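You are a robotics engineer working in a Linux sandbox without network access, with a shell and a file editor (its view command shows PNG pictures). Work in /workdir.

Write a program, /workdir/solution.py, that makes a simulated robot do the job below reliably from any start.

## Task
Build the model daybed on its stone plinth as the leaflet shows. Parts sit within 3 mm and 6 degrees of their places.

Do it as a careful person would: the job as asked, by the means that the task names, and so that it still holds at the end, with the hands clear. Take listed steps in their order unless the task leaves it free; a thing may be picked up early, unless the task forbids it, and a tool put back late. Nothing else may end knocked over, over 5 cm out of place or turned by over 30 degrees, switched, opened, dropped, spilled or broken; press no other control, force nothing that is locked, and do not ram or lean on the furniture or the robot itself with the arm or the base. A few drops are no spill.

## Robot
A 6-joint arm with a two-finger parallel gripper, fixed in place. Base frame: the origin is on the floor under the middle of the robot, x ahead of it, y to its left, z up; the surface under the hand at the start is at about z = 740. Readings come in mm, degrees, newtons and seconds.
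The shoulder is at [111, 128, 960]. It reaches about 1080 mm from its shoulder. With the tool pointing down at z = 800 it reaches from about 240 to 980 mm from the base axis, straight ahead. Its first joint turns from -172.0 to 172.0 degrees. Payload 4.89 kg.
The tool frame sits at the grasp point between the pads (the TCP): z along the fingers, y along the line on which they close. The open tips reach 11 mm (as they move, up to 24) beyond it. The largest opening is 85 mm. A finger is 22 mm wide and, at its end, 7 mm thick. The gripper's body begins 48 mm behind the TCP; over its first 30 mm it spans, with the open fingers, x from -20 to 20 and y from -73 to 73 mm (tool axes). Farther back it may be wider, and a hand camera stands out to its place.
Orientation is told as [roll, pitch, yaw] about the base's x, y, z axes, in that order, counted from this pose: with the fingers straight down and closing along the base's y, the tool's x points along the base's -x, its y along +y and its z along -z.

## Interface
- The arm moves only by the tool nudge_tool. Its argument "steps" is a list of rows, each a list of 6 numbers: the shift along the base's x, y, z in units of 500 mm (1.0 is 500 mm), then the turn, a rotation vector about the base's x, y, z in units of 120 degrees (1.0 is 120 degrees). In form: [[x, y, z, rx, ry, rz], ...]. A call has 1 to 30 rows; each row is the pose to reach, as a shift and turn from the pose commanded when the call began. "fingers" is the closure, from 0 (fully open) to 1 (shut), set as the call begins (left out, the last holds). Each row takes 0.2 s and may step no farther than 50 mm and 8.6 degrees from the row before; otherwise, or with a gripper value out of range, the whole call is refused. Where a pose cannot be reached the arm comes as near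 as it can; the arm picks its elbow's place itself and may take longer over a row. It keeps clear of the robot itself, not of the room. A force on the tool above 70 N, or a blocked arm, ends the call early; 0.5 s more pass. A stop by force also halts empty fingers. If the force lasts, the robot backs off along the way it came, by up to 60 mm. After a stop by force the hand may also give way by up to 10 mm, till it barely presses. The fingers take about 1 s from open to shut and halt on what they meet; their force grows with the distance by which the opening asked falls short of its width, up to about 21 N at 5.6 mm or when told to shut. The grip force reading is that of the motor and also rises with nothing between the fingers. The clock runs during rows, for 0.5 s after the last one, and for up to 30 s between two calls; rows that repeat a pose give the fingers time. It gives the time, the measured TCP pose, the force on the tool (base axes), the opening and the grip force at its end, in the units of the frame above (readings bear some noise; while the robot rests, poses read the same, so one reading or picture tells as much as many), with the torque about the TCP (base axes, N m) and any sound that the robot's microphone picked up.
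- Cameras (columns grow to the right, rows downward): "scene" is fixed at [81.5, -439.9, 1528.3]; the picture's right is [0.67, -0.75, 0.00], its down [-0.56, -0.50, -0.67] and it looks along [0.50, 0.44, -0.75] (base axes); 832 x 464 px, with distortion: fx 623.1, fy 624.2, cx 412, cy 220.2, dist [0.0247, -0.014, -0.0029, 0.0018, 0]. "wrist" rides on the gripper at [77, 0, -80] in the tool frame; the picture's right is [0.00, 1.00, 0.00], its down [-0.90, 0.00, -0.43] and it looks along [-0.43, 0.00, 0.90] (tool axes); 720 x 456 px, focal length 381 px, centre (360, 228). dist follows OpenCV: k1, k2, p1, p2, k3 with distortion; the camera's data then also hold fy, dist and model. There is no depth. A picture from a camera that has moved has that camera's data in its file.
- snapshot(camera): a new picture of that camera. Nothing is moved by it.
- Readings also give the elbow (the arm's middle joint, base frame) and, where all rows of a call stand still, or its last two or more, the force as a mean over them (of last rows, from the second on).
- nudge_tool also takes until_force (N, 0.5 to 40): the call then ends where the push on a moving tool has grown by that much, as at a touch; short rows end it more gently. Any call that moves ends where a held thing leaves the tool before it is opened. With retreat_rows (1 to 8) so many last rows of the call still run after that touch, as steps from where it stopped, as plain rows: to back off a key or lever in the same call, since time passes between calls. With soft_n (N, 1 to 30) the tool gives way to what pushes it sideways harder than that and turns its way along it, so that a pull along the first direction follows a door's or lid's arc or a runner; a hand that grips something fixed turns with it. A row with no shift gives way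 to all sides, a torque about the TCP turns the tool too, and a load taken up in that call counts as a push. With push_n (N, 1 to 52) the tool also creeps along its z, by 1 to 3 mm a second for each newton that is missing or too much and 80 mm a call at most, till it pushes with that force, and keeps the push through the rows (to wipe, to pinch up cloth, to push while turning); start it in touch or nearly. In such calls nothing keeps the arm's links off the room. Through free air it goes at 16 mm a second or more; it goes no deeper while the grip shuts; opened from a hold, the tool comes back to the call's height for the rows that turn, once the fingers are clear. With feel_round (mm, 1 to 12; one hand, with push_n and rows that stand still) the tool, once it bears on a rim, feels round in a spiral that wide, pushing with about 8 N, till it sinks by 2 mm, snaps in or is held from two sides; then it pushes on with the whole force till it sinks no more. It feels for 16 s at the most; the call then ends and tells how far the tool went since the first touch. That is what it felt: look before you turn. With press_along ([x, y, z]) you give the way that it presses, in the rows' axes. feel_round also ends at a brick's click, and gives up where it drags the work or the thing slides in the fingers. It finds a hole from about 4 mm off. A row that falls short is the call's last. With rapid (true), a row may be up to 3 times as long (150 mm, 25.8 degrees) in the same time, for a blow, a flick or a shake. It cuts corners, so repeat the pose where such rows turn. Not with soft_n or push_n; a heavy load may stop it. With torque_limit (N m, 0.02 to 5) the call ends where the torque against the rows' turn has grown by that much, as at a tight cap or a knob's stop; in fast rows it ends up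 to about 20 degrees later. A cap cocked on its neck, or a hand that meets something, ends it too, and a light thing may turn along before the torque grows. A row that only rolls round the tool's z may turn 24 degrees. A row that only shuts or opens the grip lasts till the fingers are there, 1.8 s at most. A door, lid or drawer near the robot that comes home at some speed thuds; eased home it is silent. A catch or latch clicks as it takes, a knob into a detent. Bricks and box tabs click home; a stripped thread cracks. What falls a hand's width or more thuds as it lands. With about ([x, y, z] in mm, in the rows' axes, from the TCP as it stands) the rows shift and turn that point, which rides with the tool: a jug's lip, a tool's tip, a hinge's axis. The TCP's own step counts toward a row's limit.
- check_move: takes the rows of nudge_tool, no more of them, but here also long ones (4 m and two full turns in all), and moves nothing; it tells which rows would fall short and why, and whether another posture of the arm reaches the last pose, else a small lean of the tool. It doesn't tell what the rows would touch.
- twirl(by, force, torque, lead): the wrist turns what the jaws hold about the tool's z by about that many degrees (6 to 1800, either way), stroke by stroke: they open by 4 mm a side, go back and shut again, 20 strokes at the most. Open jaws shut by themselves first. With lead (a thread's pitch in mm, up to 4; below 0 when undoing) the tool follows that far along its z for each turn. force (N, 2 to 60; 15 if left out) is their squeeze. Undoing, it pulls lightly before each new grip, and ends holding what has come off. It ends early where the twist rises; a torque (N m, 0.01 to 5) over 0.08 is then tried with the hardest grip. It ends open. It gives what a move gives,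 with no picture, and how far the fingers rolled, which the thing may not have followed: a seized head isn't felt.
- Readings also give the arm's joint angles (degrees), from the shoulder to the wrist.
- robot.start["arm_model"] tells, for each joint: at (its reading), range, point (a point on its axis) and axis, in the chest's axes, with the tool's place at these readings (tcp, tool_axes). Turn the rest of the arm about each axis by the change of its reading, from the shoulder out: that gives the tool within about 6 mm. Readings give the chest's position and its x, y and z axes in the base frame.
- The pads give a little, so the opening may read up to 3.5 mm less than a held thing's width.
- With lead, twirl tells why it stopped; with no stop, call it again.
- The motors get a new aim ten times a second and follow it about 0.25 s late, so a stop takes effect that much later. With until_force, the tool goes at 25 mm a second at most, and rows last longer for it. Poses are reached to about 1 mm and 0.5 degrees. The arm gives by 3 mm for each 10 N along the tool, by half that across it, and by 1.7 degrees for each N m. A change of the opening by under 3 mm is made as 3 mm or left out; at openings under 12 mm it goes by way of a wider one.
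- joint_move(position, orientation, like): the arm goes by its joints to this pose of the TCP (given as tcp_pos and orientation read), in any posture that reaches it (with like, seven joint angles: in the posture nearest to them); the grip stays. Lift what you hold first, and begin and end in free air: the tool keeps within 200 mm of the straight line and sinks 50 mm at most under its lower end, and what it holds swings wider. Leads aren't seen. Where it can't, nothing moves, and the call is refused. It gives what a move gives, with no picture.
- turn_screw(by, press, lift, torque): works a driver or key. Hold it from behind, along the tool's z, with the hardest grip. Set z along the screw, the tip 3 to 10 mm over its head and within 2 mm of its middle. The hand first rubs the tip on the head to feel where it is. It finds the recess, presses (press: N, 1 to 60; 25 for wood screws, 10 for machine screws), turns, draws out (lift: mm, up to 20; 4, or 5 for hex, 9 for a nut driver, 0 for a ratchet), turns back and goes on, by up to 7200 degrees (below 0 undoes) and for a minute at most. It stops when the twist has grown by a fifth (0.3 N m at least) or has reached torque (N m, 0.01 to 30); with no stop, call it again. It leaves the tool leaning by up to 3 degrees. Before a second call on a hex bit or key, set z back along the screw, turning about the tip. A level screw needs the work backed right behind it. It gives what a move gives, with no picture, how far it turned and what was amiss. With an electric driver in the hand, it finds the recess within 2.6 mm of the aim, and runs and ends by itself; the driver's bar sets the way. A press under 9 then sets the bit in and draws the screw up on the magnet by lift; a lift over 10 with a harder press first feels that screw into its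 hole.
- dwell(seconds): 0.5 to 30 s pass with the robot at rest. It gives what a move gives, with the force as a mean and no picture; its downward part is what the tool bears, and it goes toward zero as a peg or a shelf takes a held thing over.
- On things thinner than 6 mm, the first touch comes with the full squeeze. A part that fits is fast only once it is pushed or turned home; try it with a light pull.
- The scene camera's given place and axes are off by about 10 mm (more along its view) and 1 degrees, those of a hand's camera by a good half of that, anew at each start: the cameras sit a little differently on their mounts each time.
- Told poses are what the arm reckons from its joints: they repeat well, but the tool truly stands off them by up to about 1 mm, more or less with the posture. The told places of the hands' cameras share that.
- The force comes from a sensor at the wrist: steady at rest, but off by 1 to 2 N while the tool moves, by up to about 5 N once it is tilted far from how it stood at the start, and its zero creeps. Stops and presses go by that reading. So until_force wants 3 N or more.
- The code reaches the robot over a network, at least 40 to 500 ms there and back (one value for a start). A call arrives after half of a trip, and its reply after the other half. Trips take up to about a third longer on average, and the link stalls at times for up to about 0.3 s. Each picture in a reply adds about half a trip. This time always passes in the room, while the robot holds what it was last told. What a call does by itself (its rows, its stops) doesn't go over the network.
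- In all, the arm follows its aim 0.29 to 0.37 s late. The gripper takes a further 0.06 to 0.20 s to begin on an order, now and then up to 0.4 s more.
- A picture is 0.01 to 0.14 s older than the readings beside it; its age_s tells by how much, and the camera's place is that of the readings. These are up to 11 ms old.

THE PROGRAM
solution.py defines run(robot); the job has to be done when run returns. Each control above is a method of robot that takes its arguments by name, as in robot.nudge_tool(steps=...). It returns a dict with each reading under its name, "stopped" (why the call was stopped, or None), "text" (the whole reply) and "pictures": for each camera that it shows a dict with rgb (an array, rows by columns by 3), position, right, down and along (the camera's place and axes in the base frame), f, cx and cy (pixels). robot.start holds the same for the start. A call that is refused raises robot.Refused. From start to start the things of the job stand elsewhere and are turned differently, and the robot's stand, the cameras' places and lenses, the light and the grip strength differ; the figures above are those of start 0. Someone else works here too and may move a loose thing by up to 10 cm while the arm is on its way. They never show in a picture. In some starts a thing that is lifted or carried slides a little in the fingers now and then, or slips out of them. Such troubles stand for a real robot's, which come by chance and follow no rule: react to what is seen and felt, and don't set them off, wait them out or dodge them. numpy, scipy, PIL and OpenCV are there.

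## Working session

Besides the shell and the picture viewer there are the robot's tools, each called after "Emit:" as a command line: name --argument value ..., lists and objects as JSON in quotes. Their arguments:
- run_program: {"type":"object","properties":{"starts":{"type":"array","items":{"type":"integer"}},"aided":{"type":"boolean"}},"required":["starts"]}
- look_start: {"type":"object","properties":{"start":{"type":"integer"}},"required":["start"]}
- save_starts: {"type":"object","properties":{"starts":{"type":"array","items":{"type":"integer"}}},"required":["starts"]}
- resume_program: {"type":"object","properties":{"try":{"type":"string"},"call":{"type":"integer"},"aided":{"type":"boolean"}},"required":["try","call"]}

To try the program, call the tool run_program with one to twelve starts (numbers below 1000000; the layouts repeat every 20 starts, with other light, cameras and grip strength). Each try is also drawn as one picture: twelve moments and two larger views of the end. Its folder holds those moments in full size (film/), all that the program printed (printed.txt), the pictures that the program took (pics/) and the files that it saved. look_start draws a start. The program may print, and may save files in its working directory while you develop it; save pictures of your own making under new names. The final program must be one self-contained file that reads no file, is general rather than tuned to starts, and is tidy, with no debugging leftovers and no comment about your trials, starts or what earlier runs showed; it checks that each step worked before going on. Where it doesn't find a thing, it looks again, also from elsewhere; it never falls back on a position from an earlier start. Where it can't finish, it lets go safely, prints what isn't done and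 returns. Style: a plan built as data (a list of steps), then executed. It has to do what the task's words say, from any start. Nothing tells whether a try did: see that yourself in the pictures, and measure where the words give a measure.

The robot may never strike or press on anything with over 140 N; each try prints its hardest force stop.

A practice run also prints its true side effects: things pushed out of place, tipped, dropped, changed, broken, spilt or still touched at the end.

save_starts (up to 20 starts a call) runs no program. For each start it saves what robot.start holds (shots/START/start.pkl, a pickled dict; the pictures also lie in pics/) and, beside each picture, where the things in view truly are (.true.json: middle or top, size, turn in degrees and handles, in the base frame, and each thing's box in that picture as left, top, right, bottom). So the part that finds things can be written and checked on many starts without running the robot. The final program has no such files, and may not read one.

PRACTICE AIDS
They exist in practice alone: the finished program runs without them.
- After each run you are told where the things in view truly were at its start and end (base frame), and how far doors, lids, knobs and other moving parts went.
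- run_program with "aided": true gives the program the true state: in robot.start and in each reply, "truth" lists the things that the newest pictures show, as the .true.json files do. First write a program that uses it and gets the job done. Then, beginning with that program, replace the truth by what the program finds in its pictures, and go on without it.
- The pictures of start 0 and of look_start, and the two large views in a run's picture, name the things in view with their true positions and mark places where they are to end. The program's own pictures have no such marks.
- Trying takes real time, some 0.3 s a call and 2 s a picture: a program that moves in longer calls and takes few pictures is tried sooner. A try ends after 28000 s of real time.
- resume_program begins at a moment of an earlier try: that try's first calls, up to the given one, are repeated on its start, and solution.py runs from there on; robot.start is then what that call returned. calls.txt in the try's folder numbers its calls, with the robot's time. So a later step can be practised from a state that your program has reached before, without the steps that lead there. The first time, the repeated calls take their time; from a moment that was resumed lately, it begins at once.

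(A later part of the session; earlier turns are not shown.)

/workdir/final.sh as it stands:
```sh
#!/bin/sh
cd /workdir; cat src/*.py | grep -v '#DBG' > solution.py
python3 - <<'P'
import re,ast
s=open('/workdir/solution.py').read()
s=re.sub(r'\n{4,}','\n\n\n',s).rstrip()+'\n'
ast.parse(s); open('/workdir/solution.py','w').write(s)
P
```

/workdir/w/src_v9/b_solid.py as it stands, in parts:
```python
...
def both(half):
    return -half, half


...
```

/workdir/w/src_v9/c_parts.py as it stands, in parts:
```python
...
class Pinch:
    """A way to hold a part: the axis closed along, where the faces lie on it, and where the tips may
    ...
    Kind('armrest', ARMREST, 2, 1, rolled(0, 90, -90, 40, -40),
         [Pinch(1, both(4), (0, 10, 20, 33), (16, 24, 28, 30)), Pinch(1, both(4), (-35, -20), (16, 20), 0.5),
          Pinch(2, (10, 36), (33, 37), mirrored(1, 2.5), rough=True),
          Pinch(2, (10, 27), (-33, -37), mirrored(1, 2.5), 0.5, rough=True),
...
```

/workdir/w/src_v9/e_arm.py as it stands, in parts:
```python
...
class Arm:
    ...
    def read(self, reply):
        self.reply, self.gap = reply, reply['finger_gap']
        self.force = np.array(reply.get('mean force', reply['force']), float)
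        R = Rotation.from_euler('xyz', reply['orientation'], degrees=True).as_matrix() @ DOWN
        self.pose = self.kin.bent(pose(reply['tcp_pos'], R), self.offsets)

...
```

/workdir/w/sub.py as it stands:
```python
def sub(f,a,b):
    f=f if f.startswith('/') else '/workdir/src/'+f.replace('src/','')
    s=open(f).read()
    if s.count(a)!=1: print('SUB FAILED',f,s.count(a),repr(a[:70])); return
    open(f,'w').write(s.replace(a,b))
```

```bash
cd /workdir && python3 - <<'E'
exec(open('w/sub.py').read())
sub('c_parts.py',"""         [Pinch(1, both(4), (0, 10, 20, 33), (16, 24, 28, 30)), Pinch(1, both(4), (-35, -20), (16, 20), 0.5),
""","""         [Pinch(1, both(4), (0, 10, 20, 33), (16, 24, 30)), Pinch(1, both(4), (0, 10, 20, 33), (28,), 1),
          Pinch(1, both(4), (-35, -20), (16, 20), 0.5),
""")
E
grep -n "def tightness" -A14 src/b_solid.py src/f_find.py src/g_room.py | head -30; sed -n 150,175p src/h_grip.py; grep -h "STEP armrest" runs/0[4-6]*/log.txt | grep -o "tip\[.*\] " | sort | uniq -c; for r in runs/066*; do grep -H -E "END|CRASH|withdraw|!travel|slow" $r/log.txt | cut -c1-150; done; grep -B12 -A3 "fingers met" runs/066_start218/log.txt | cut -c1-170
```

```text
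src/f_find.py:79:    def tightness(self, T, points):
src/f_find.py-80-        """The cost of bringing a body straight down to a pose; infinite if it would touch."""
src/f_find.py-81-        world = carry(T, points)
src/f_find.py-82-        return next((cost for margin, cost in ((6, 0), (3, 0.4), (1.2, 1.2))
src/f_find.py-83-                     if self.over(world, margin).min() > 1.0), np.inf)
src/f_find.py-84-
src/f_find.py-85-
src/f_find.py-86-def spot_plinth(view):
src/f_find.py-87-    """The pose of the largest patch of stone in a view, and whether it has the plinth's size."""
src/f_find.py-88-    grid = Grid((-200, -900), (1000, 700), 2.5)
src/f_find.py-89-    stone = grid.warp(view, view.unmasked(2), TABLE + 14)[..., 0] > 0.5
src/f_find.py-90-    stone = cv2.morphologyEx(stone.astype(np.uint8), cv2.MORPH_OPEN, np.ones((5, 5), np.uint8))
src/f_find.py-91-    count, labels, stats, _ = cv2.connectedComponentsWithStats(stone)
src/f_find.py-92-    found = []
src/f_find.py-93-    for label in range(1, count):

    best = None
    for index in np.argsort(costs, axis=None):
        row, column = np.unravel_index(index, costs.shape)
        grip, goal = grips[usable[row]], goals[column]
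        if costs[row, column] >= limit:
            break
        take_cost, take_gap = taking(grip)
        for drop in drops:
            cost = costs[row, column] + take_cost + 0.4 * drop
            if cost < limit:
                there = relief(*np.round(carry(goal, solid.middle)[:2], -1))
                leave_cost, leave_gap = jaw_room(there, solid, shifted(goal, drop * Z), grip, LEAVING)
                if cost + leave_cost < limit:
                    limit = cost + leave_cost
                    best = Move(limit, thing, grip, goal, take_gap, leave_gap, drop)
    return best


def plan_parking(kin, room, thing, without=()):
    """A way to put a thing on a perch or a free spot, if may be so that it can be got further from there."""
    kind = thing.kind
    step = thing.built or next(step for step in room.open_steps(PLAN) if step.kind is kind)
    seats, gone = kind.twins(room.seat_of(step)), [thing, *without, *filter(room.on_plinth, room.loose())]
    others = [solid for solid in room.solids(thing, *without) if solid[0] not in HOLDERS]
    drops, rough = (0, 5, 10, 15) if kind.perches else (0,), grips_of(kind, True)
     34 tip[0, 0, 28] 
     91 tip[0, 0, 30] 
      2 tip[10, 0, 28] 
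      5 tip[10, 0, 30] 
      3 tip[33, 0, 28] 
      2 tip[33, 0, 30] 
runs/066_start212/log.txt:  85.5 #028   slow stock 23.86
runs/066_start212/log.txt: 816.9 #148 END cpu 123.36 rss 307
runs/066_start213/log.txt: 109.3 #028   slow stock 43.61
runs/066_start213/log.txt:1028.1 #179 END cpu 195.52 rss 334
runs/066_start214/log.txt: 100.8 #028   slow stock 25.85
runs/066_start214/log.txt:1018.3 #151   !travel [ 134.25 -303.62   39.36   -0.01    0.      2.24] [0.6 0.1 0.5] t: 1018.3
runs/066_start214/log.txt:1128.1 #167   !travel [-0.   -0.17  2.81 -0.   -0.    0.  ] [-0.3  2.1 -0.1] t: 1128.1
runs/066_start214/log.txt:1333.1 #203 END cpu 178.26 rss 307
runs/066_start215/log.txt: 108.2 #028   slow stock 28.64
runs/066_start215/log.txt: 907.5 #162 END cpu 172.91 rss 288
runs/066_start216/log.txt:  87.9 #028   slow stock 35.84
runs/066_start216/log.txt: 948.3 #168 END cpu 167.57 rss 300
runs/066_start217/log.txt:  80.8 #028   slow stock 27.46
runs/066_start217/log.txt: 777.4 #159 END cpu 135.16 rss 297
runs/066_start218/log.txt:  75.1 #028   slow stock 44.73
runs/066_start218/log.txt: 917.7 #184 END cpu 200.12 rss 305
runs/066_start219/log.txt:  86.2 #028   slow stock 25.61
runs/066_start219/log.txt: 721.7 #133   !travel [ 0.02  0.49 -0.05  0.    0.   -0.  ] [0.8 0.3 0.4] t: 721.7
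runs/066_start219/log.txt: 971.0 #175 END cpu 179.67 rss 292
runs/066_start220/log.txt:  88.0 #028   slow stock 43.81
runs/066_start220/log.txt: 916.5 #176 END cpu 186.76 rss 301
runs/066_start221/log.txt: 109.6 #028   slow stock 26.05
runs/066_start221/log.txt: 990.1 #161 END cpu 156.61 rss 277
 338.7 #078     miss [0.76 0.79 1.18]
 340.6 #079     held [-0.    0.01 -0.12  0.    0.03  0.01] 0.99 1.00 1.00
 340.6 #079     model [-0.05  0.13 -0.  ] 0.03 0.64
 340.6 #079     miss [0.37 0.66 0.84]
 344.8 #079     in short 1.71 force [-0.9  0.7  7.9] at [-0.    0.58 -0.5   0.44 -0.32 -0.09]
 352.9 #079   !stopped stopped in row 4: the force on the tool changed by as much as was asked; the commanded pose now lies on the row's line, as far along as the tool go
 352.9 #079     pressed -0.15 [ 0.1 -0.3  0.6]
 354.3 #080     model [ 0.01 -0.01 -0.05] 0.04 0.76
 354.3 #080     inspect [ 0.12 -0.25 -0.37 -0.67 -0.34  0.01] 0.89 0.92
 354.3 #080 STEP seat frame (0 0 56) from [ 684. -320.  746.] cost 0.2 w14 tip[0, 0, 2] tilt 0/0 gaps 32/26 drop 0.0
 360.5 #081     confirm [-0.06 -0.03  0.19] 0.03 0.87
 363.4 #081   !stopped stopped in row 4: the force on the tool changed by as much as was asked; the commanded pose now lies on the row's line, as far along as the tool go
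 364.9 #081 PRINT Trying again: the fingers met something over the seat frame
 379.9 #085   check seat frame [ 683.92 -319.84  746.2 ] [-54.54  53.84  -0.07   0.     0.    -0.22] 0.95
 379.9 #085   check red pad [ 801.28 -178.1   746.  ] [-0.32  0.12 -0.29 -0.   -0.   -0.18] 0.92
 379.9 #085   check yellow pad [ 737.33 -217.19  746.  ] [ 0.14  0.31 -0.6  -0.   -0.   -0.11] 0.72
```

```bash
cd /workdir && ./final.sh && python3 w/lint.py; awk 'length>120' solution.py; wc solution.py
```

```text
  2592  16024 127263 solution.py
```

Emit:
run_program --starts '[222,223,224,225,226,227,228,229,230,231]'

```text
start 222: the program ran to its end; ended at 1082 s after 494 calls; force stops 0; side effects: none; picture: runs/067_start222/film.png
truly, at the start (base frame, mm): stone plinth middle [578.0, 191.0, 748.0], turned -89.0 degrees; model leg middle [402.0, 143.0, 770.0], turned -11.0 degrees; model leg middle [447.0, 77.0, 770.0], turned -30.0 degrees; model leg middle [726.0, -188.0, 770.0], turned 161.0 degrees; model leg middle [323.0, 113.0, 770.0], turned -164.0 degrees; short apron middle [765.0, -42.0, 761.0], turned -90.0 degrees; long apron middle [700.0, 183.0, 756.0], turned -90.0 degrees; short apron middle [855.0, -92.0, 751.0], turned -88.0 degrees; long apron middle [771.0, 182.0, 753.0], turned -94.0 degrees; seat frame middle [527.0, 408.0, 746.0], turned 3.0 degrees; yellow model pad middle [643.0, 517.0, 746.0], turned -7.0 degrees; red model pad middle [567.0, 585.0, 746.0], turned 2.0 degrees; model backrest middle [805.0, 183.0, 764.0], turned -90.0 degrees; model armrest middle [555.0, -66.0, 760.0], turned 0.0 degrees; model armrest middle [555.0, -112.0, 760.0], turned 0.0 degrees; model bolster middle [666.0, -97.0, 747.0], turned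 -82.0 degrees
truly, at the end (base frame, mm): stone plinth middle [578.0, 191.0, 748.0], turned -89.0 degrees; model leg middle [536.0, 85.0, 776.0], turned 92.0 degrees; model leg middle [530.0, 293.0, 776.0], turned -89.0 degrees; model leg middle [626.0, 87.0, 776.0], turned -179.0 degrees; long apron middle [533.0, 189.0, 785.0], turned 91.0 degrees; short apron middle [581.0, 86.0, 785.0], turned -179.0 degrees; long apron middle [624.0, 191.0, 785.0], turned -89.0 degrees; seat frame middle [578.0, 190.0, 802.0], turned -89.0 degrees; yellow model pad middle [559.0, 189.0, 810.0], turned -89.0 degrees; red model pad middle [596.0, 190.0, 810.0], turned -89.0 degrees; model backrest middle [625.0, 191.0, 820.0], turned -89.0 degrees; model armrest middle [571.0, 296.0, 816.0], turned 2.0 degrees; model armrest middle [575.0, 84.0, 816.0], turned 1.0 degrees; model bolster middle [580.0, 104.0, 823.0], turned -88.0 degrees; model cushion middle [577.0, 240.0, 823.0], turned 1.0 degrees; model bolster middle [575.0, 276.0, 823.0], turned 91.0 degrees
Trying again: the fingers met something over the yellow pad

start 223: the program ran to its end; ended at 804 s after 462 calls; force stops 0; side effects: none; picture: runs/067_start223/film.png
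truly, at the start (base frame, mm): stone plinth middle [626.0, 186.0, 748.0], turned -92.0 degrees; model leg middle [769.0, 17.0, 770.0], turned -104.0 degrees; model leg middle [526.0, -137.0, 770.0], turned 76.0 degrees; model leg middle [724.0, -126.0, 770.0], turned 95.0 degrees; model leg middle [470.0, 140.0, 770.0], turned -146.0 degrees; short apron middle [925.0, -171.0, 751.0], turned -70.0 degrees; long apron middle [750.0, 183.0, 756.0], turned -90.0 degrees; short apron middle [838.0, -49.0, 754.0], turned -149.0 degrees; long apron middle [800.0, 183.0, 756.0], turned -90.0 degrees; seat frame middle [633.0, 413.0, 746.0], turned 3.0 degrees; yellow model pad middle [671.0, 518.0, 746.0], turned 3.0 degrees; red model pad middle [709.0, 586.0, 746.0], turned 176.0 degrees; model backrest middle [855.0, 183.0, 764.0], turned -90.0 degrees; model armrest middle [605.0, -66.0, 760.0], turned 0.0 degrees; model armrest middle [605.0, -112.0, 760.0], turned 0.0 degrees; model bolster middle [729.0, -67.0, 747.0], turned -94.0 degrees
truly, at the end (base frame, mm): stone plinth middle [626.0, 186.0, 748.0], turned -92.0 degrees; model leg middle [669.0, 80.0, 776.0], turned -2.0 degrees; model leg middle [585.0, 291.0, 776.0], turned -1.0 degrees; model leg middle [579.0, 83.0, 776.0], turned -92.0 degrees; long apron middle [672.0, 184.0, 785.0], turned 88.0 degrees; short apron middle [624.0, 81.0, 785.0], turned 178.0 degrees; long apron middle [582.0, 186.0, 785.0], turned 88.0 degrees; seat frame middle [627.0, 186.0, 802.0], turned -92.0 degrees; yellow model pad middle [607.0, 187.0, 810.0], turned 88.0 degrees; red model pad middle [646.0, 186.0, 810.0], turned -92.0 degrees; model backrest middle [674.0, 185.0, 820.0], turned 88.0 degrees; model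 armrest middle [619.0, 81.0, 816.0], turned -1.0 degrees; model armrest middle [625.0, 292.0, 816.0], turned -2.0 degrees; model bolster middle [629.0, 272.0, 823.0], turned -91.0 degrees; model cushion middle [625.0, 136.0, 823.0], turned 89.0 degrees; model bolster middle [624.0, 100.0, 823.0], turned 89.0 degrees

start 224: the program ran to its end; ended at 1014 s after 514 calls; force stops 0; side effects: none; picture: runs/067_start224/film.png
truly, at the start (base frame, mm): stone plinth middle [576.0, 97.0, 748.0], turned -91.0 degrees; model leg middle [475.0, -84.0, 770.0], turned -109.0 degrees; model leg middle [452.0, 41.0, 770.0], turned -37.0 degrees; model leg middle [781.0, -151.0, 773.0], turned -158.0 degrees; model leg middle [732.0, -94.0, 757.0], turned 2.0 degrees; short apron middle [778.0, -248.0, 749.0], turned 129.0 degrees; long apron middle [700.0, 83.0, 756.0], turned -90.0 degrees; short apron middle [876.0, -246.0, 751.0], turned -81.0 degrees; long apron middle [750.0, 83.0, 756.0], turned -90.0 degrees; seat frame middle [609.0, 314.0, 746.0], turned -1.0 degrees; yellow model pad middle [550.0, 416.0, 746.0], turned 3.0 degrees; red model pad middle [558.0, 485.0, 746.0], turned -1.0 degrees; model backrest middle [805.0, 83.0, 764.0], turned -90.0 degrees; model armrest middle [555.0, -166.0, 760.0], turned 0.0 degrees; model armrest middle [555.0, -212.0, 760.0], turned 0.0 degrees; model bolster middle [742.0, -58.0, 747.0], turned -89.0 degrees
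truly, at the end (base frame, mm): stone plinth middle [576.0, 97.0, 748.0], turned -91.0 degrees; model leg middle [533.0, 202.0, 776.0], turned 89.0 degrees; model leg middle [529.0, -6.0, 776.0], turned 179.0 degrees; model leg middle [619.0, -8.0, 776.0], turned 179.0 degrees; short apron middle [574.0, -8.0, 785.0], turned -1.0 degrees; long apron middle [622.0, 96.0, 785.0], turned 89.0 degrees; seat frame middle [576.0, 97.0, 802.0], turned -91.0 degrees; yellow model pad middle [557.0, 98.0, 810.0], turned 89.0 degrees; red model pad middle [594.0, 97.0, 810.0], turned 89.0 degrees; model backrest middle [623.0, 96.0, 820.0], turned -91.0 degrees; model armrest middle [568.0, -8.0, 816.0], turned -1.0 degrees; model armrest middle [573.0, 203.0, 816.0], turned -1.0 degrees; model bolster middle [574.0, 12.0, 823.0], turned -91.0 degrees; model cushion middle [576.0, 47.0, 823.0], turned 179.0 degrees; model bolster middle [578.0, 184.0, 823.0], turned -91.0 degrees; model cushion middle [577.0, 148.0, 823.0], turned 179.0 degrees
Trying again: the armrest is not in the fingers

start 225: the program ran to its end; ended at 998 s after 534 calls; force stops 0; side effects: none; picture: runs/067_start225/film.png
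truly, at the start (base frame, mm): stone plinth middle [681.0, -12.0, 748.0], turned -90.0 degrees; model leg middle [580.0, -94.0, 770.0], turned 111.0 degrees; model leg middle [740.0, -400.0, 770.0], turned 18.0 degrees; model leg middle [427.0, -62.0, 770.0], turned 172.0 degrees; model leg middle [547.0, -45.0, 770.0], turned 126.0 degrees; short apron middle [647.0, -201.0, 763.0], turned -35.0 degrees; long apron middle [800.0, -17.0, 756.0], turned -90.0 degrees; short apron middle [932.0, -386.0, 751.0], turned -98.0 degrees; long apron middle [850.0, -17.0, 756.0], turned -90.0 degrees; seat frame middle [655.0, 211.0, 746.0], turned 2.0 degrees; yellow model pad middle [887.0, 263.0, 746.0], turned 165.0 degrees; red model pad middle [660.0, 355.0, 746.0], turned 20.0 degrees; model backrest middle [905.0, -17.0, 764.0], turned -90.0 degrees; model armrest middle [655.0, -266.0, 760.0], turned 0.0 degrees; model armrest middle [655.0, -312.0, 760.0], turned 0.0 degrees; model bolster middle [512.0, -136.0, 747.0], turned -151.0 degrees
truly, at the end (base frame, mm): stone plinth middle [681.0, -12.0, 748.0], turned -90.0 degrees; model leg middle [636.0, 92.0, 776.0], turned -180.0 degrees; model leg middle [637.0, -116.0, 776.0], turned 90.0 degrees; model leg middle [727.0, -115.0, 776.0], turned -90.0 degrees; short apron middle [682.0, -116.0, 785.0], turned -180.0 degrees; seat frame middle [681.0, -11.0, 802.0], turned -90.0 degrees; yellow model pad middle [662.0, -11.0, 810.0], turned -89.0 degrees; red model pad middle [700.0, -11.0, 810.0], turned 91.0 degrees; model backrest middle [729.0, -11.0, 820.0], turned 90.0 degrees; model armrest middle [675.0, 95.0, 816.0], turned 0.0 degrees; model armrest middle [677.0, -117.0, 816.0], turned 0.0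 degrees; model bolster middle [681.0, 74.0, 823.0], turned -90.0 degrees; model cushion middle [683.0, -61.0, 823.0], turned -90.0 degrees; model bolster middle [682.0, -97.0, 823.0], turned 91.0 degrees; model cushion middle [681.0, 38.0, 823.0], turned 1.0 degrees; model table middle [682.0, -11.0, 828.0], turned 91.0 degrees
Trying again: the low table is not in the fingers
Trying again: the cushion is not in the fingers

start 226: the program ran to its end; ended at 997 s after 554 calls; force stops 0; side effects: none; picture: runs/067_start226/film.png
truly, at the start (base frame, mm): stone plinth middle [675.0, 146.0, 748.0], turned -92.0 degrees; model leg middle [757.0, -147.0, 770.0], turned 30.0 degrees; model leg middle [818.0, -177.0, 770.0], turned 78.0 degrees; model leg middle [572.0, -53.0, 770.0], turned -87.0 degrees; model leg middle [716.0, 2.0, 755.0], turned 100.0 degrees; short apron middle [865.0, -92.0, 761.0], turned -90.0 degrees; long apron middle [800.0, 133.0, 756.0], turned -90.0 degrees; short apron middle [952.0, -97.0, 753.0], turned -9.0 degrees; long apron middle [523.0, 76.0, 751.0], turned -61.0 degrees; seat frame middle [724.0, 357.0, 746.0], turned 0.0 degrees; yellow model pad middle [819.0, 462.0, 746.0], turned -3.0 degrees; red model pad middle [645.0, 541.0, 746.0], turned 0.0 degrees; model backrest middle [905.0, 133.0, 764.0], turned -90.0 degrees; model armrest middle [655.0, -116.0, 760.0], turned 0.0 degrees; model armrest middle [655.0, -162.0, 760.0], turned 0.0 degrees; model bolster middle [508.0, -166.0, 747.0], turned -149.0 degrees
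truly, at the end (base frame, mm): stone plinth middle [675.0, 146.0, 748.0], turned -92.0 degrees; model leg middle [717.0, 41.0, 776.0], turned 178.0 degrees; model leg middle [627.0, 43.0, 776.0], turned 88.0 degrees; model leg middle [632.0, 251.0, 776.0], turned -92.0 degrees; long apron middle [629.0, 147.0, 785.0], turned 88.0 degrees; short apron middle [671.0, 42.0, 785.0], turned -2.0 degrees; long apron middle [720.0, 145.0, 785.0], turned -92.0 degrees; seat frame middle [674.0, 146.0, 802.0], turned -92.0 degrees; yellow model pad middle [655.0, 147.0, 810.0], turned 88.0 degrees; red model pad middle [693.0, 145.0, 810.0], turned -92.0 degrees; model backrest middle [722.0, 145.0, 820.0], turned -92.0 degrees; model armrest middle [666.0, 40.0, 816.0], turned -2.0 degrees; model armrest middle [672.0, 252.0, 816.0], turned -2.0 degrees; model bolster middle [677.0, 232.0, 823.0], turned -92.0 degrees; model cushion middle [672.0, 96.0, 823.0], turned -2.0 degrees; model bolster middle [672.0, 60.0, 823.0], turned -92.0 degrees
Trying again: the short apron is not in the fingers

start 227: the program ran to its end; ended at 1054 s after 530 calls; force stops 0; side effects: none; picture: runs/067_start227/film.png
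truly, at the start (base frame, mm): stone plinth middle [508.0, -461.0, 748.0], turned -135.0 degrees; model leg middle [270.0, -776.0, 770.0], turned 33.0 degrees; model leg middle [564.0, -832.0, 770.0], turned 30.0 degrees; model leg middle [304.0, -807.0, 770.0], turned 115.0 degrees; model leg middle [423.0, -399.0, 770.0], turned -43.0 degrees; short apron middle [468.0, -914.0, 751.0], turned -158.0 degrees; long apron middle [369.0, -300.0, 751.0], turned -173.0 degrees; short apron middle [433.0, -749.0, 754.0], turned 39.0 degrees; long apron middle [624.0, -578.0, 756.0], turned -135.0 degrees; seat frame middle [698.0, -359.0, 746.0], turned -45.0 degrees; yellow model pad middle [722.0, -208.0, 746.0], turned 128.0 degrees; red model pad middle [833.0, -209.0, 746.0], turned -39.0 degrees; model backrest middle [663.0, -617.0, 764.0], turned -135.0 degrees; model armrest middle [310.0, -616.0, 760.0], turned -45.0 degrees; model armrest middle [278.0, -648.0, 760.0], turned -45.0 degrees; model bolster middle [205.0, -490.0, 747.0], turned -74.0 degrees
truly, at the end (base frame, mm): stone plinth middle [508.0, -461.0, 748.0], turned -135.0 degrees; model leg middle [402.0, -503.0, 776.0], turned 45.0 degrees; model leg middle [466.0, -567.0, 776.0], turned -45.0 degrees; model leg middle [549.0, -356.0, 776.0], turned 135.0 degrees; short apron middle [433.0, -535.0, 785.0], turned -45.0 degrees; seat frame middle [507.0, -461.0, 802.0], turned -135.0 degrees; yellow model pad middle [493.0, -447.0, 810.0], turned 45.0 degrees; red model pad middle [520.0, -474.0, 810.0], turned -135.0 degrees; model backrest middle [541.0, -494.0, 820.0], turned 45.0 degrees; model armrest middle [429.0, -533.0, 816.0], turned -45.0 degrees; model armrest middle [578.0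, -382.0, 816.0], turned -45.0 degrees; model bolster middle [446.0, -521.0, 823.0], turned 45.0 degrees; model cushion middle [542.0, -425.0, 823.0], turned 45.0 degrees; model bolster middle [568.0, -400.0, 823.0], turned 45.0 degrees; model cushion middle [471.0, -496.0, 823.0], turned 135.0 degrees; model table middle [507.0, -461.0, 828.0], turned -135.0 degrees

start 228: the program ran to its end; ended at 1000 s after 543 calls; force stops 0; side effects: none; picture: runs/067_start228/film.png
truly, at the start (base frame, mm): stone plinth middle [525.0, 137.0, 748.0], turned 130.0 degrees; model leg middle [543.0, -120.0, 770.0], turned 119.0 degrees; model leg middle [694.0, 145.0, 770.0], turned -89.0 degrees; model leg middle [583.0, -208.0, 770.0], turned 55.0 degrees; model leg middle [703.0, -90.0, 770.0], turned -96.0 degrees; short apron middle [758.0, 10.0, 751.0], turned -7.0 degrees; long apron middle [800.0, 133.0, 756.0], turned -90.0 degrees; short apron middle [878.0, -81.0, 757.0], turned 129.0 degrees; long apron middle [850.0, 133.0, 756.0], turned -90.0 degrees; seat frame middle [767.0, 368.0, 746.0], turned 1.0 degrees; yellow model pad middle [697.0, 475.0, 746.0], turned -2.0 degrees; red model pad middle [697.0, 538.0, 746.0], turned -4.0 degrees; model backrest middle [905.0, 133.0, 764.0], turned -90.0 degrees; model armrest middle [655.0, -116.0, 760.0], turned 0.0 degrees; model armrest middle [655.0, -162.0, 760.0], turned 0.0 degrees; model bolster middle [783.0, -121.0, 747.0], turned -63.0 degrees
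truly, at the end (base frame, mm): stone plinth middle [525.0, 137.0, 748.0], turned 130.0 degrees; model leg middle [626.0, 85.0, 776.0], turned 130.0 degrees; model leg middle [557.0, 28.0, 776.0], turned 40.0 degrees; model leg middle [424.0, 188.0, 776.0], turned -51.0 degrees; short apron middle [591.0, 56.0, 785.0], turned -141.0 degrees; long apron middle [490.0, 108.0, 785.0], turned -50.0 degrees; seat frame middle [526.0, 137.0, 802.0], turned 130.0 degrees; yellow model pad middle [541.0, 149.0, 810.0], turned -50.0 degrees; red model pad middle [512.0, 125.0, 810.0], turned -50.0 degrees; model backrest middle [489.0, 107.0, 820.0], turned -50.0 degrees; model armrest middle [597.0, 58.0, 816.0], turned -141.0 degrees; model armrest middle [462.0, 222.0, 816.0], turned -140.0 degrees; model bolster middle [470.0, 203.0, 823.0], turned -50.0 degrees; model cushion middle [493.0, 176.0, 823.0], turned -141.0 degrees; model bolster middle [580.0, 70.0, 823.0], turned 130.0 degrees; model cushion middle [557.0, 99.0, 823.0], turned -50.0 degrees
Trying again: the short apron is not where it was

start 229: the program ran to its end; ended at 940 s after 504 calls; force stops 0; side effects: none; picture: runs/067_start229/film.png
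truly, at the start (base frame, mm): stone plinth middle [685.0, 33.0, 748.0], turned -90.0 degrees; model leg middle [504.0, 50.0, 770.0], turned -152.0 degrees; model leg middle [843.0, 176.0, 770.0], turned 180.0 degrees; model leg middle [548.0, -35.0, 770.0], turned 44.0 degrees; model leg middle [845.0, -107.0, 770.0], turned -86.0 degrees; short apron middle [865.0, -192.0, 761.0], turned -90.0 degrees; long apron middle [800.0, 33.0, 756.0], turned -90.0 degrees; short apron middle [952.0, -250.0, 748.0], turned -85.0 degrees; long apron middle [850.0, 33.0, 756.0], turned -90.0 degrees; seat frame middle [701.0, 261.0, 746.0], turned -2.0 degrees; yellow model pad middle [729.0, 368.0, 746.0], turned 2.0 degrees; red model pad middle [723.0, 444.0, 746.0], turned 0.0 degrees; model backrest middle [905.0, 33.0, 764.0], turned -90.0 degrees; model armrest middle [655.0, -216.0, 760.0], turned 0.0 degrees; model armrest middle [655.0, -262.0, 760.0], turned 0.0 degrees; model bolster middle [791.0, -227.0, 747.0], turned -118.0 degrees
truly, at the end (base frame, mm): stone plinth middle [685.0, 33.0, 748.0], turned -90.0 degrees; model leg middle [730.0, -71.0, 776.0], turned 180.0 degrees; model leg middle [640.0, 137.0, 776.0], turned -90.0 degrees; model leg middle [640.0, -71.0, 776.0], turned -90.0 degrees; long apron middle [640.0, 32.0, 785.0], turned 90.0 degrees; short apron middle [685.0, -72.0, 785.0], turned 0.0 degrees; seat frame middle [685.0, 33.0, 802.0], turned -90.0 degrees; yellow model pad middle [665.0, 32.0, 810.0], turned -90.0 degrees; red model pad middle [703.0, 33.0, 810.0], turned 90.0 degrees; model backrest middle [732.0, 33.0, 820.0], turned -90.0 degrees; model armrest middle [680.0, -73.0, 816.0], turned 0.0 degrees; model armrest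 middle [679.0, 139.0, 816.0], turned 0.0 degrees; model bolster middle [685.0, -53.0, 823.0], turned -90.0 degrees; model cushion middle [685.0, 83.0, 823.0], turned 0.0 degrees; model bolster middle [685.0, 119.0, 823.0], turned -90.0 degrees; model cushion middle [684.0, -18.0, 823.0], turned 91.0 degrees
Trying again: the fingers met something over the long apron

start 230: the program ran to its end; ended at 863 s after 532 calls; force stops 0; side effects: none; picture: runs/067_start230/film.png
truly, at the start (base frame, mm): stone plinth middle [518.0, 143.0, 748.0], turned 178.0 degrees; model leg middle [569.0, -282.0, 770.0], turned 113.0 degrees; model leg middle [718.0, -76.0, 770.0], turned -57.0 degrees; model leg middle [536.0, 22.0, 770.0], turned 143.0 degrees; model leg middle [795.0, -138.0, 773.0], turned 68.0 degrees; short apron middle [764.0, -269.0, 751.0], turned -13.0 degrees; long apron middle [700.0, 83.0, 756.0], turned -90.0 degrees; short apron middle [732.0, -177.0, 751.0], turned -80.0 degrees; long apron middle [750.0, 83.0, 756.0], turned -90.0 degrees; seat frame middle [659.0, 289.0, 746.0], turned 1.0 degrees; yellow model pad middle [715.0, 412.0, 746.0], turned -5.0 degrees; red model pad middle [464.0, 374.0, 746.0], turned 82.0 degrees; model backrest middle [805.0, 83.0, 764.0], turned -90.0 degrees; model armrest middle [555.0, -166.0, 760.0], turned 0.0 degrees; model armrest middle [555.0, -212.0, 760.0], turned 0.0 degrees; model bolster middle [390.0, -2.0, 747.0], turned -103.0 degrees
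truly, at the end (base frame, mm): stone plinth middle [518.0, 143.0, 748.0], turned 178.0 degrees; model leg middle [415.0, 192.0, 776.0], turned -91.0 degrees; model leg middle [413.0, 102.0, 776.0], turned 89.0 degrees; model leg middle [621.0, 95.0, 776.0], turned -92.0 degrees; short apron middle [414.0, 147.0, 785.0], turned -92.0 degrees; long apron middle [517.0, 98.0, 785.0], turned -2.0 degrees; seat frame middle [518.0, 144.0, 802.0], turned 178.0 degrees; yellow model pad middle [520.0, 163.0, 810.0], turned -2.0 degrees; red model pad middle [518.0, 126.0, 810.0], turned -2.0 degrees; model backrest middle [516.0, 97.0, 820.0], turned -2.0 degrees; model armrest middle [625.0, 146.0, 816.0], turned -92.0 degrees; model armrest middle [413.0, 153.0, 816.0], turned -91.0 degrees; model bolster middle [432.0, 147.0, 823.0], turned 178.0 degrees; model cushion middle [569.0, 142.0, 823.0], turned -95.0 degrees; model bolster middle [605.0, 141.0, 823.0], turned -2.0 degrees; model cushion middle [469.0, 144.0, 823.0], turned -3.0 degrees
Trying again: the armrest is not in the fingers

start 231: the program ran to its end; ended at 898 s after 493 calls; force stops 0; side effects: none; picture: runs/067_start231/film.png
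truly, at the start (base frame, mm): stone plinth middle [663.0, 35.0, 748.0], turned 17.0 degrees; model leg middle [865.0, -126.0, 770.0], turned -71.0 degrees; model leg middle [812.0, -227.0, 770.0], turned -146.0 degrees; model leg middle [994.0, -231.0, 770.0], turned -110.0 degrees; model leg middle [541.0, -136.0, 770.0], turned -103.0 degrees; short apron middle [872.0, -299.0, 751.0], turned -149.0 degrees; long apron middle [850.0, 33.0, 756.0], turned -90.0 degrees; short apron middle [1069.0, -280.0, 751.0], turned 8.0 degrees; long apron middle [900.0, 33.0, 756.0], turned -90.0 degrees; seat frame middle [751.0, 256.0, 746.0], turned -6.0 degrees; yellow model pad middle [720.0, 366.0, 746.0], turned 0.0 degrees; red model pad middle [668.0, 428.0, 746.0], turned -1.0 degrees; model backrest middle [955.0, 33.0, 764.0], turned -90.0 degrees; model armrest middle [705.0, -216.0, 760.0], turned 0.0 degrees; model armrest middle [705.0, -262.0, 760.0], turned 0.0 degrees; model bolster middle [597.0, -193.0, 747.0], turned 3.0 degrees
truly, at the end (base frame, mm): stone plinth middle [663.0, 35.0, 748.0], turned 17.0 degrees; model leg middle [776.0, 22.0, 776.0], turned 107.0 degrees; model leg middle [577.0, -38.0, 776.0], turned -73.0 degrees; model leg middle [551.0, 49.0, 776.0], turned 17.0 degrees; short apron middle [563.0, 5.0, 785.0], turned -73.0 degrees; long apron middle [676.0, -8.0, 785.0], turned 17.0 degrees; short apron middle [763.0, 65.0, 785.0], turned 107.0 degrees; seat frame middle [664.0, 35.0, 802.0], turned 17.0 degrees; yellow model pad middle [670.0, 17.0, 810.0], turned 17.0 degrees; red model pad middle [659.0, 52.0, 810.0], turned 17.0 degrees; model backrest middle [651.0, 80.0, 820.0], turned -163.0 degrees; model armrest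 middle [767.0, 61.0, 816.0], turned 107.0 degrees; model armrest middle [564.0, -1.0, 816.0], turned 107.0 degrees; model bolster middle [581.0, 10.0, 823.0], turned 17.0 degrees; model cushion middle [713.0, 50.0, 823.0], turned -73.0 degrees; model bolster middle [747.0, 60.0, 823.0], turned -163.0 degrees
```

```bash
cd /workdir && ls runs/067_start222 && cat w/t77.py && for d in runs/067_*; do echo $d; cat $d/printed.txt; done
```

```text
calls.txt
film
film.png
pics
printed.txt
solution.py
import glob,re,pickle,numpy as np,collections
C=collections.defaultdict(list); O=collections.defaultdict(list)
num=lambda s:np.array([float(x) for x in s.split()])
for f in sorted(glob.glob('/workdir/runs/0[4-9]*/log.txt')):
    L=open(f).read().split('\n')
    idx=[i for i,l in enumerate(L) if 'STEP armrest' in l and 'from' in l]
    if len(idx)<2 or 'Giving' in ''.join(L): continue
    grips={}
    for i in idx:
        m=re.search(r'armrest \((\S+) .*tip\[(.*?)\] tilt (\S+) gaps (\S+) drop (\S+)',L[i]); grips[np.sign(float(m[1]))]=(m[2],m[5])
    S=open(f[:-7]+'state.pkl','rb'); d=None
    while True:
        try: d=pickle.load(S)
        except Exception: break
    P=d['plinth']
    tail=L[idx[-1]:]
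    seen={}
    for a,b in zip(tail,tail[1:]):
        m=re.search(r'check (bolster|cushion|low table) \[(.*?)\] \[.*\] (\S+)',a); n=re.search(r'seated \S+ \[(.*?)\]',b)
        if m and n:
            p=(num(m[2])-P[:3,3])@P[:3,:3]; s=num(n[1])[:3]@P[:3,:3]
            seen[m[1],np.sign(round(p[0]/30))]=s,float(m[3])
    for (k,side),(s,sc) in seen.items():
        O[k].append((np.hypot(*s[:2]),f.split('/')[-2],side,s[:2].round(1)))
        if k=='bolster': C[grips[side]].append(-side*s[0])
for k,v in C.items(): print(k,len(v),'inward mean %.2f sd %.2f'%(np.mean(v),np.std(v)),np.sort(v)[-5:].round(1))
for k,v in O.items(): print(k,len(v),'rms %.2f'%np.sqrt(np.mean([x[0]**2 for x in v]))); [print('   ',*x) for x in sorted(v,key=lambda x:-x[0])[:6]]
runs/067_start222
Trying again: the fingers met something over the yellow pad
runs/067_start223
runs/067_start224
Trying again: the armrest is not in the fingers
runs/067_start225
Trying again: the low table is not in the fingers
Trying again: the cushion is not in the fingers
runs/067_start226
Trying again: the short apron is not in the fingers
runs/067_start227
runs/067_start228
Trying again: the short apron is not where it was
runs/067_start229
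Trying again: the fingers met something over the long apron
runs/067_start230
Trying again: the armrest is not in the fingers
runs/067_start231
```

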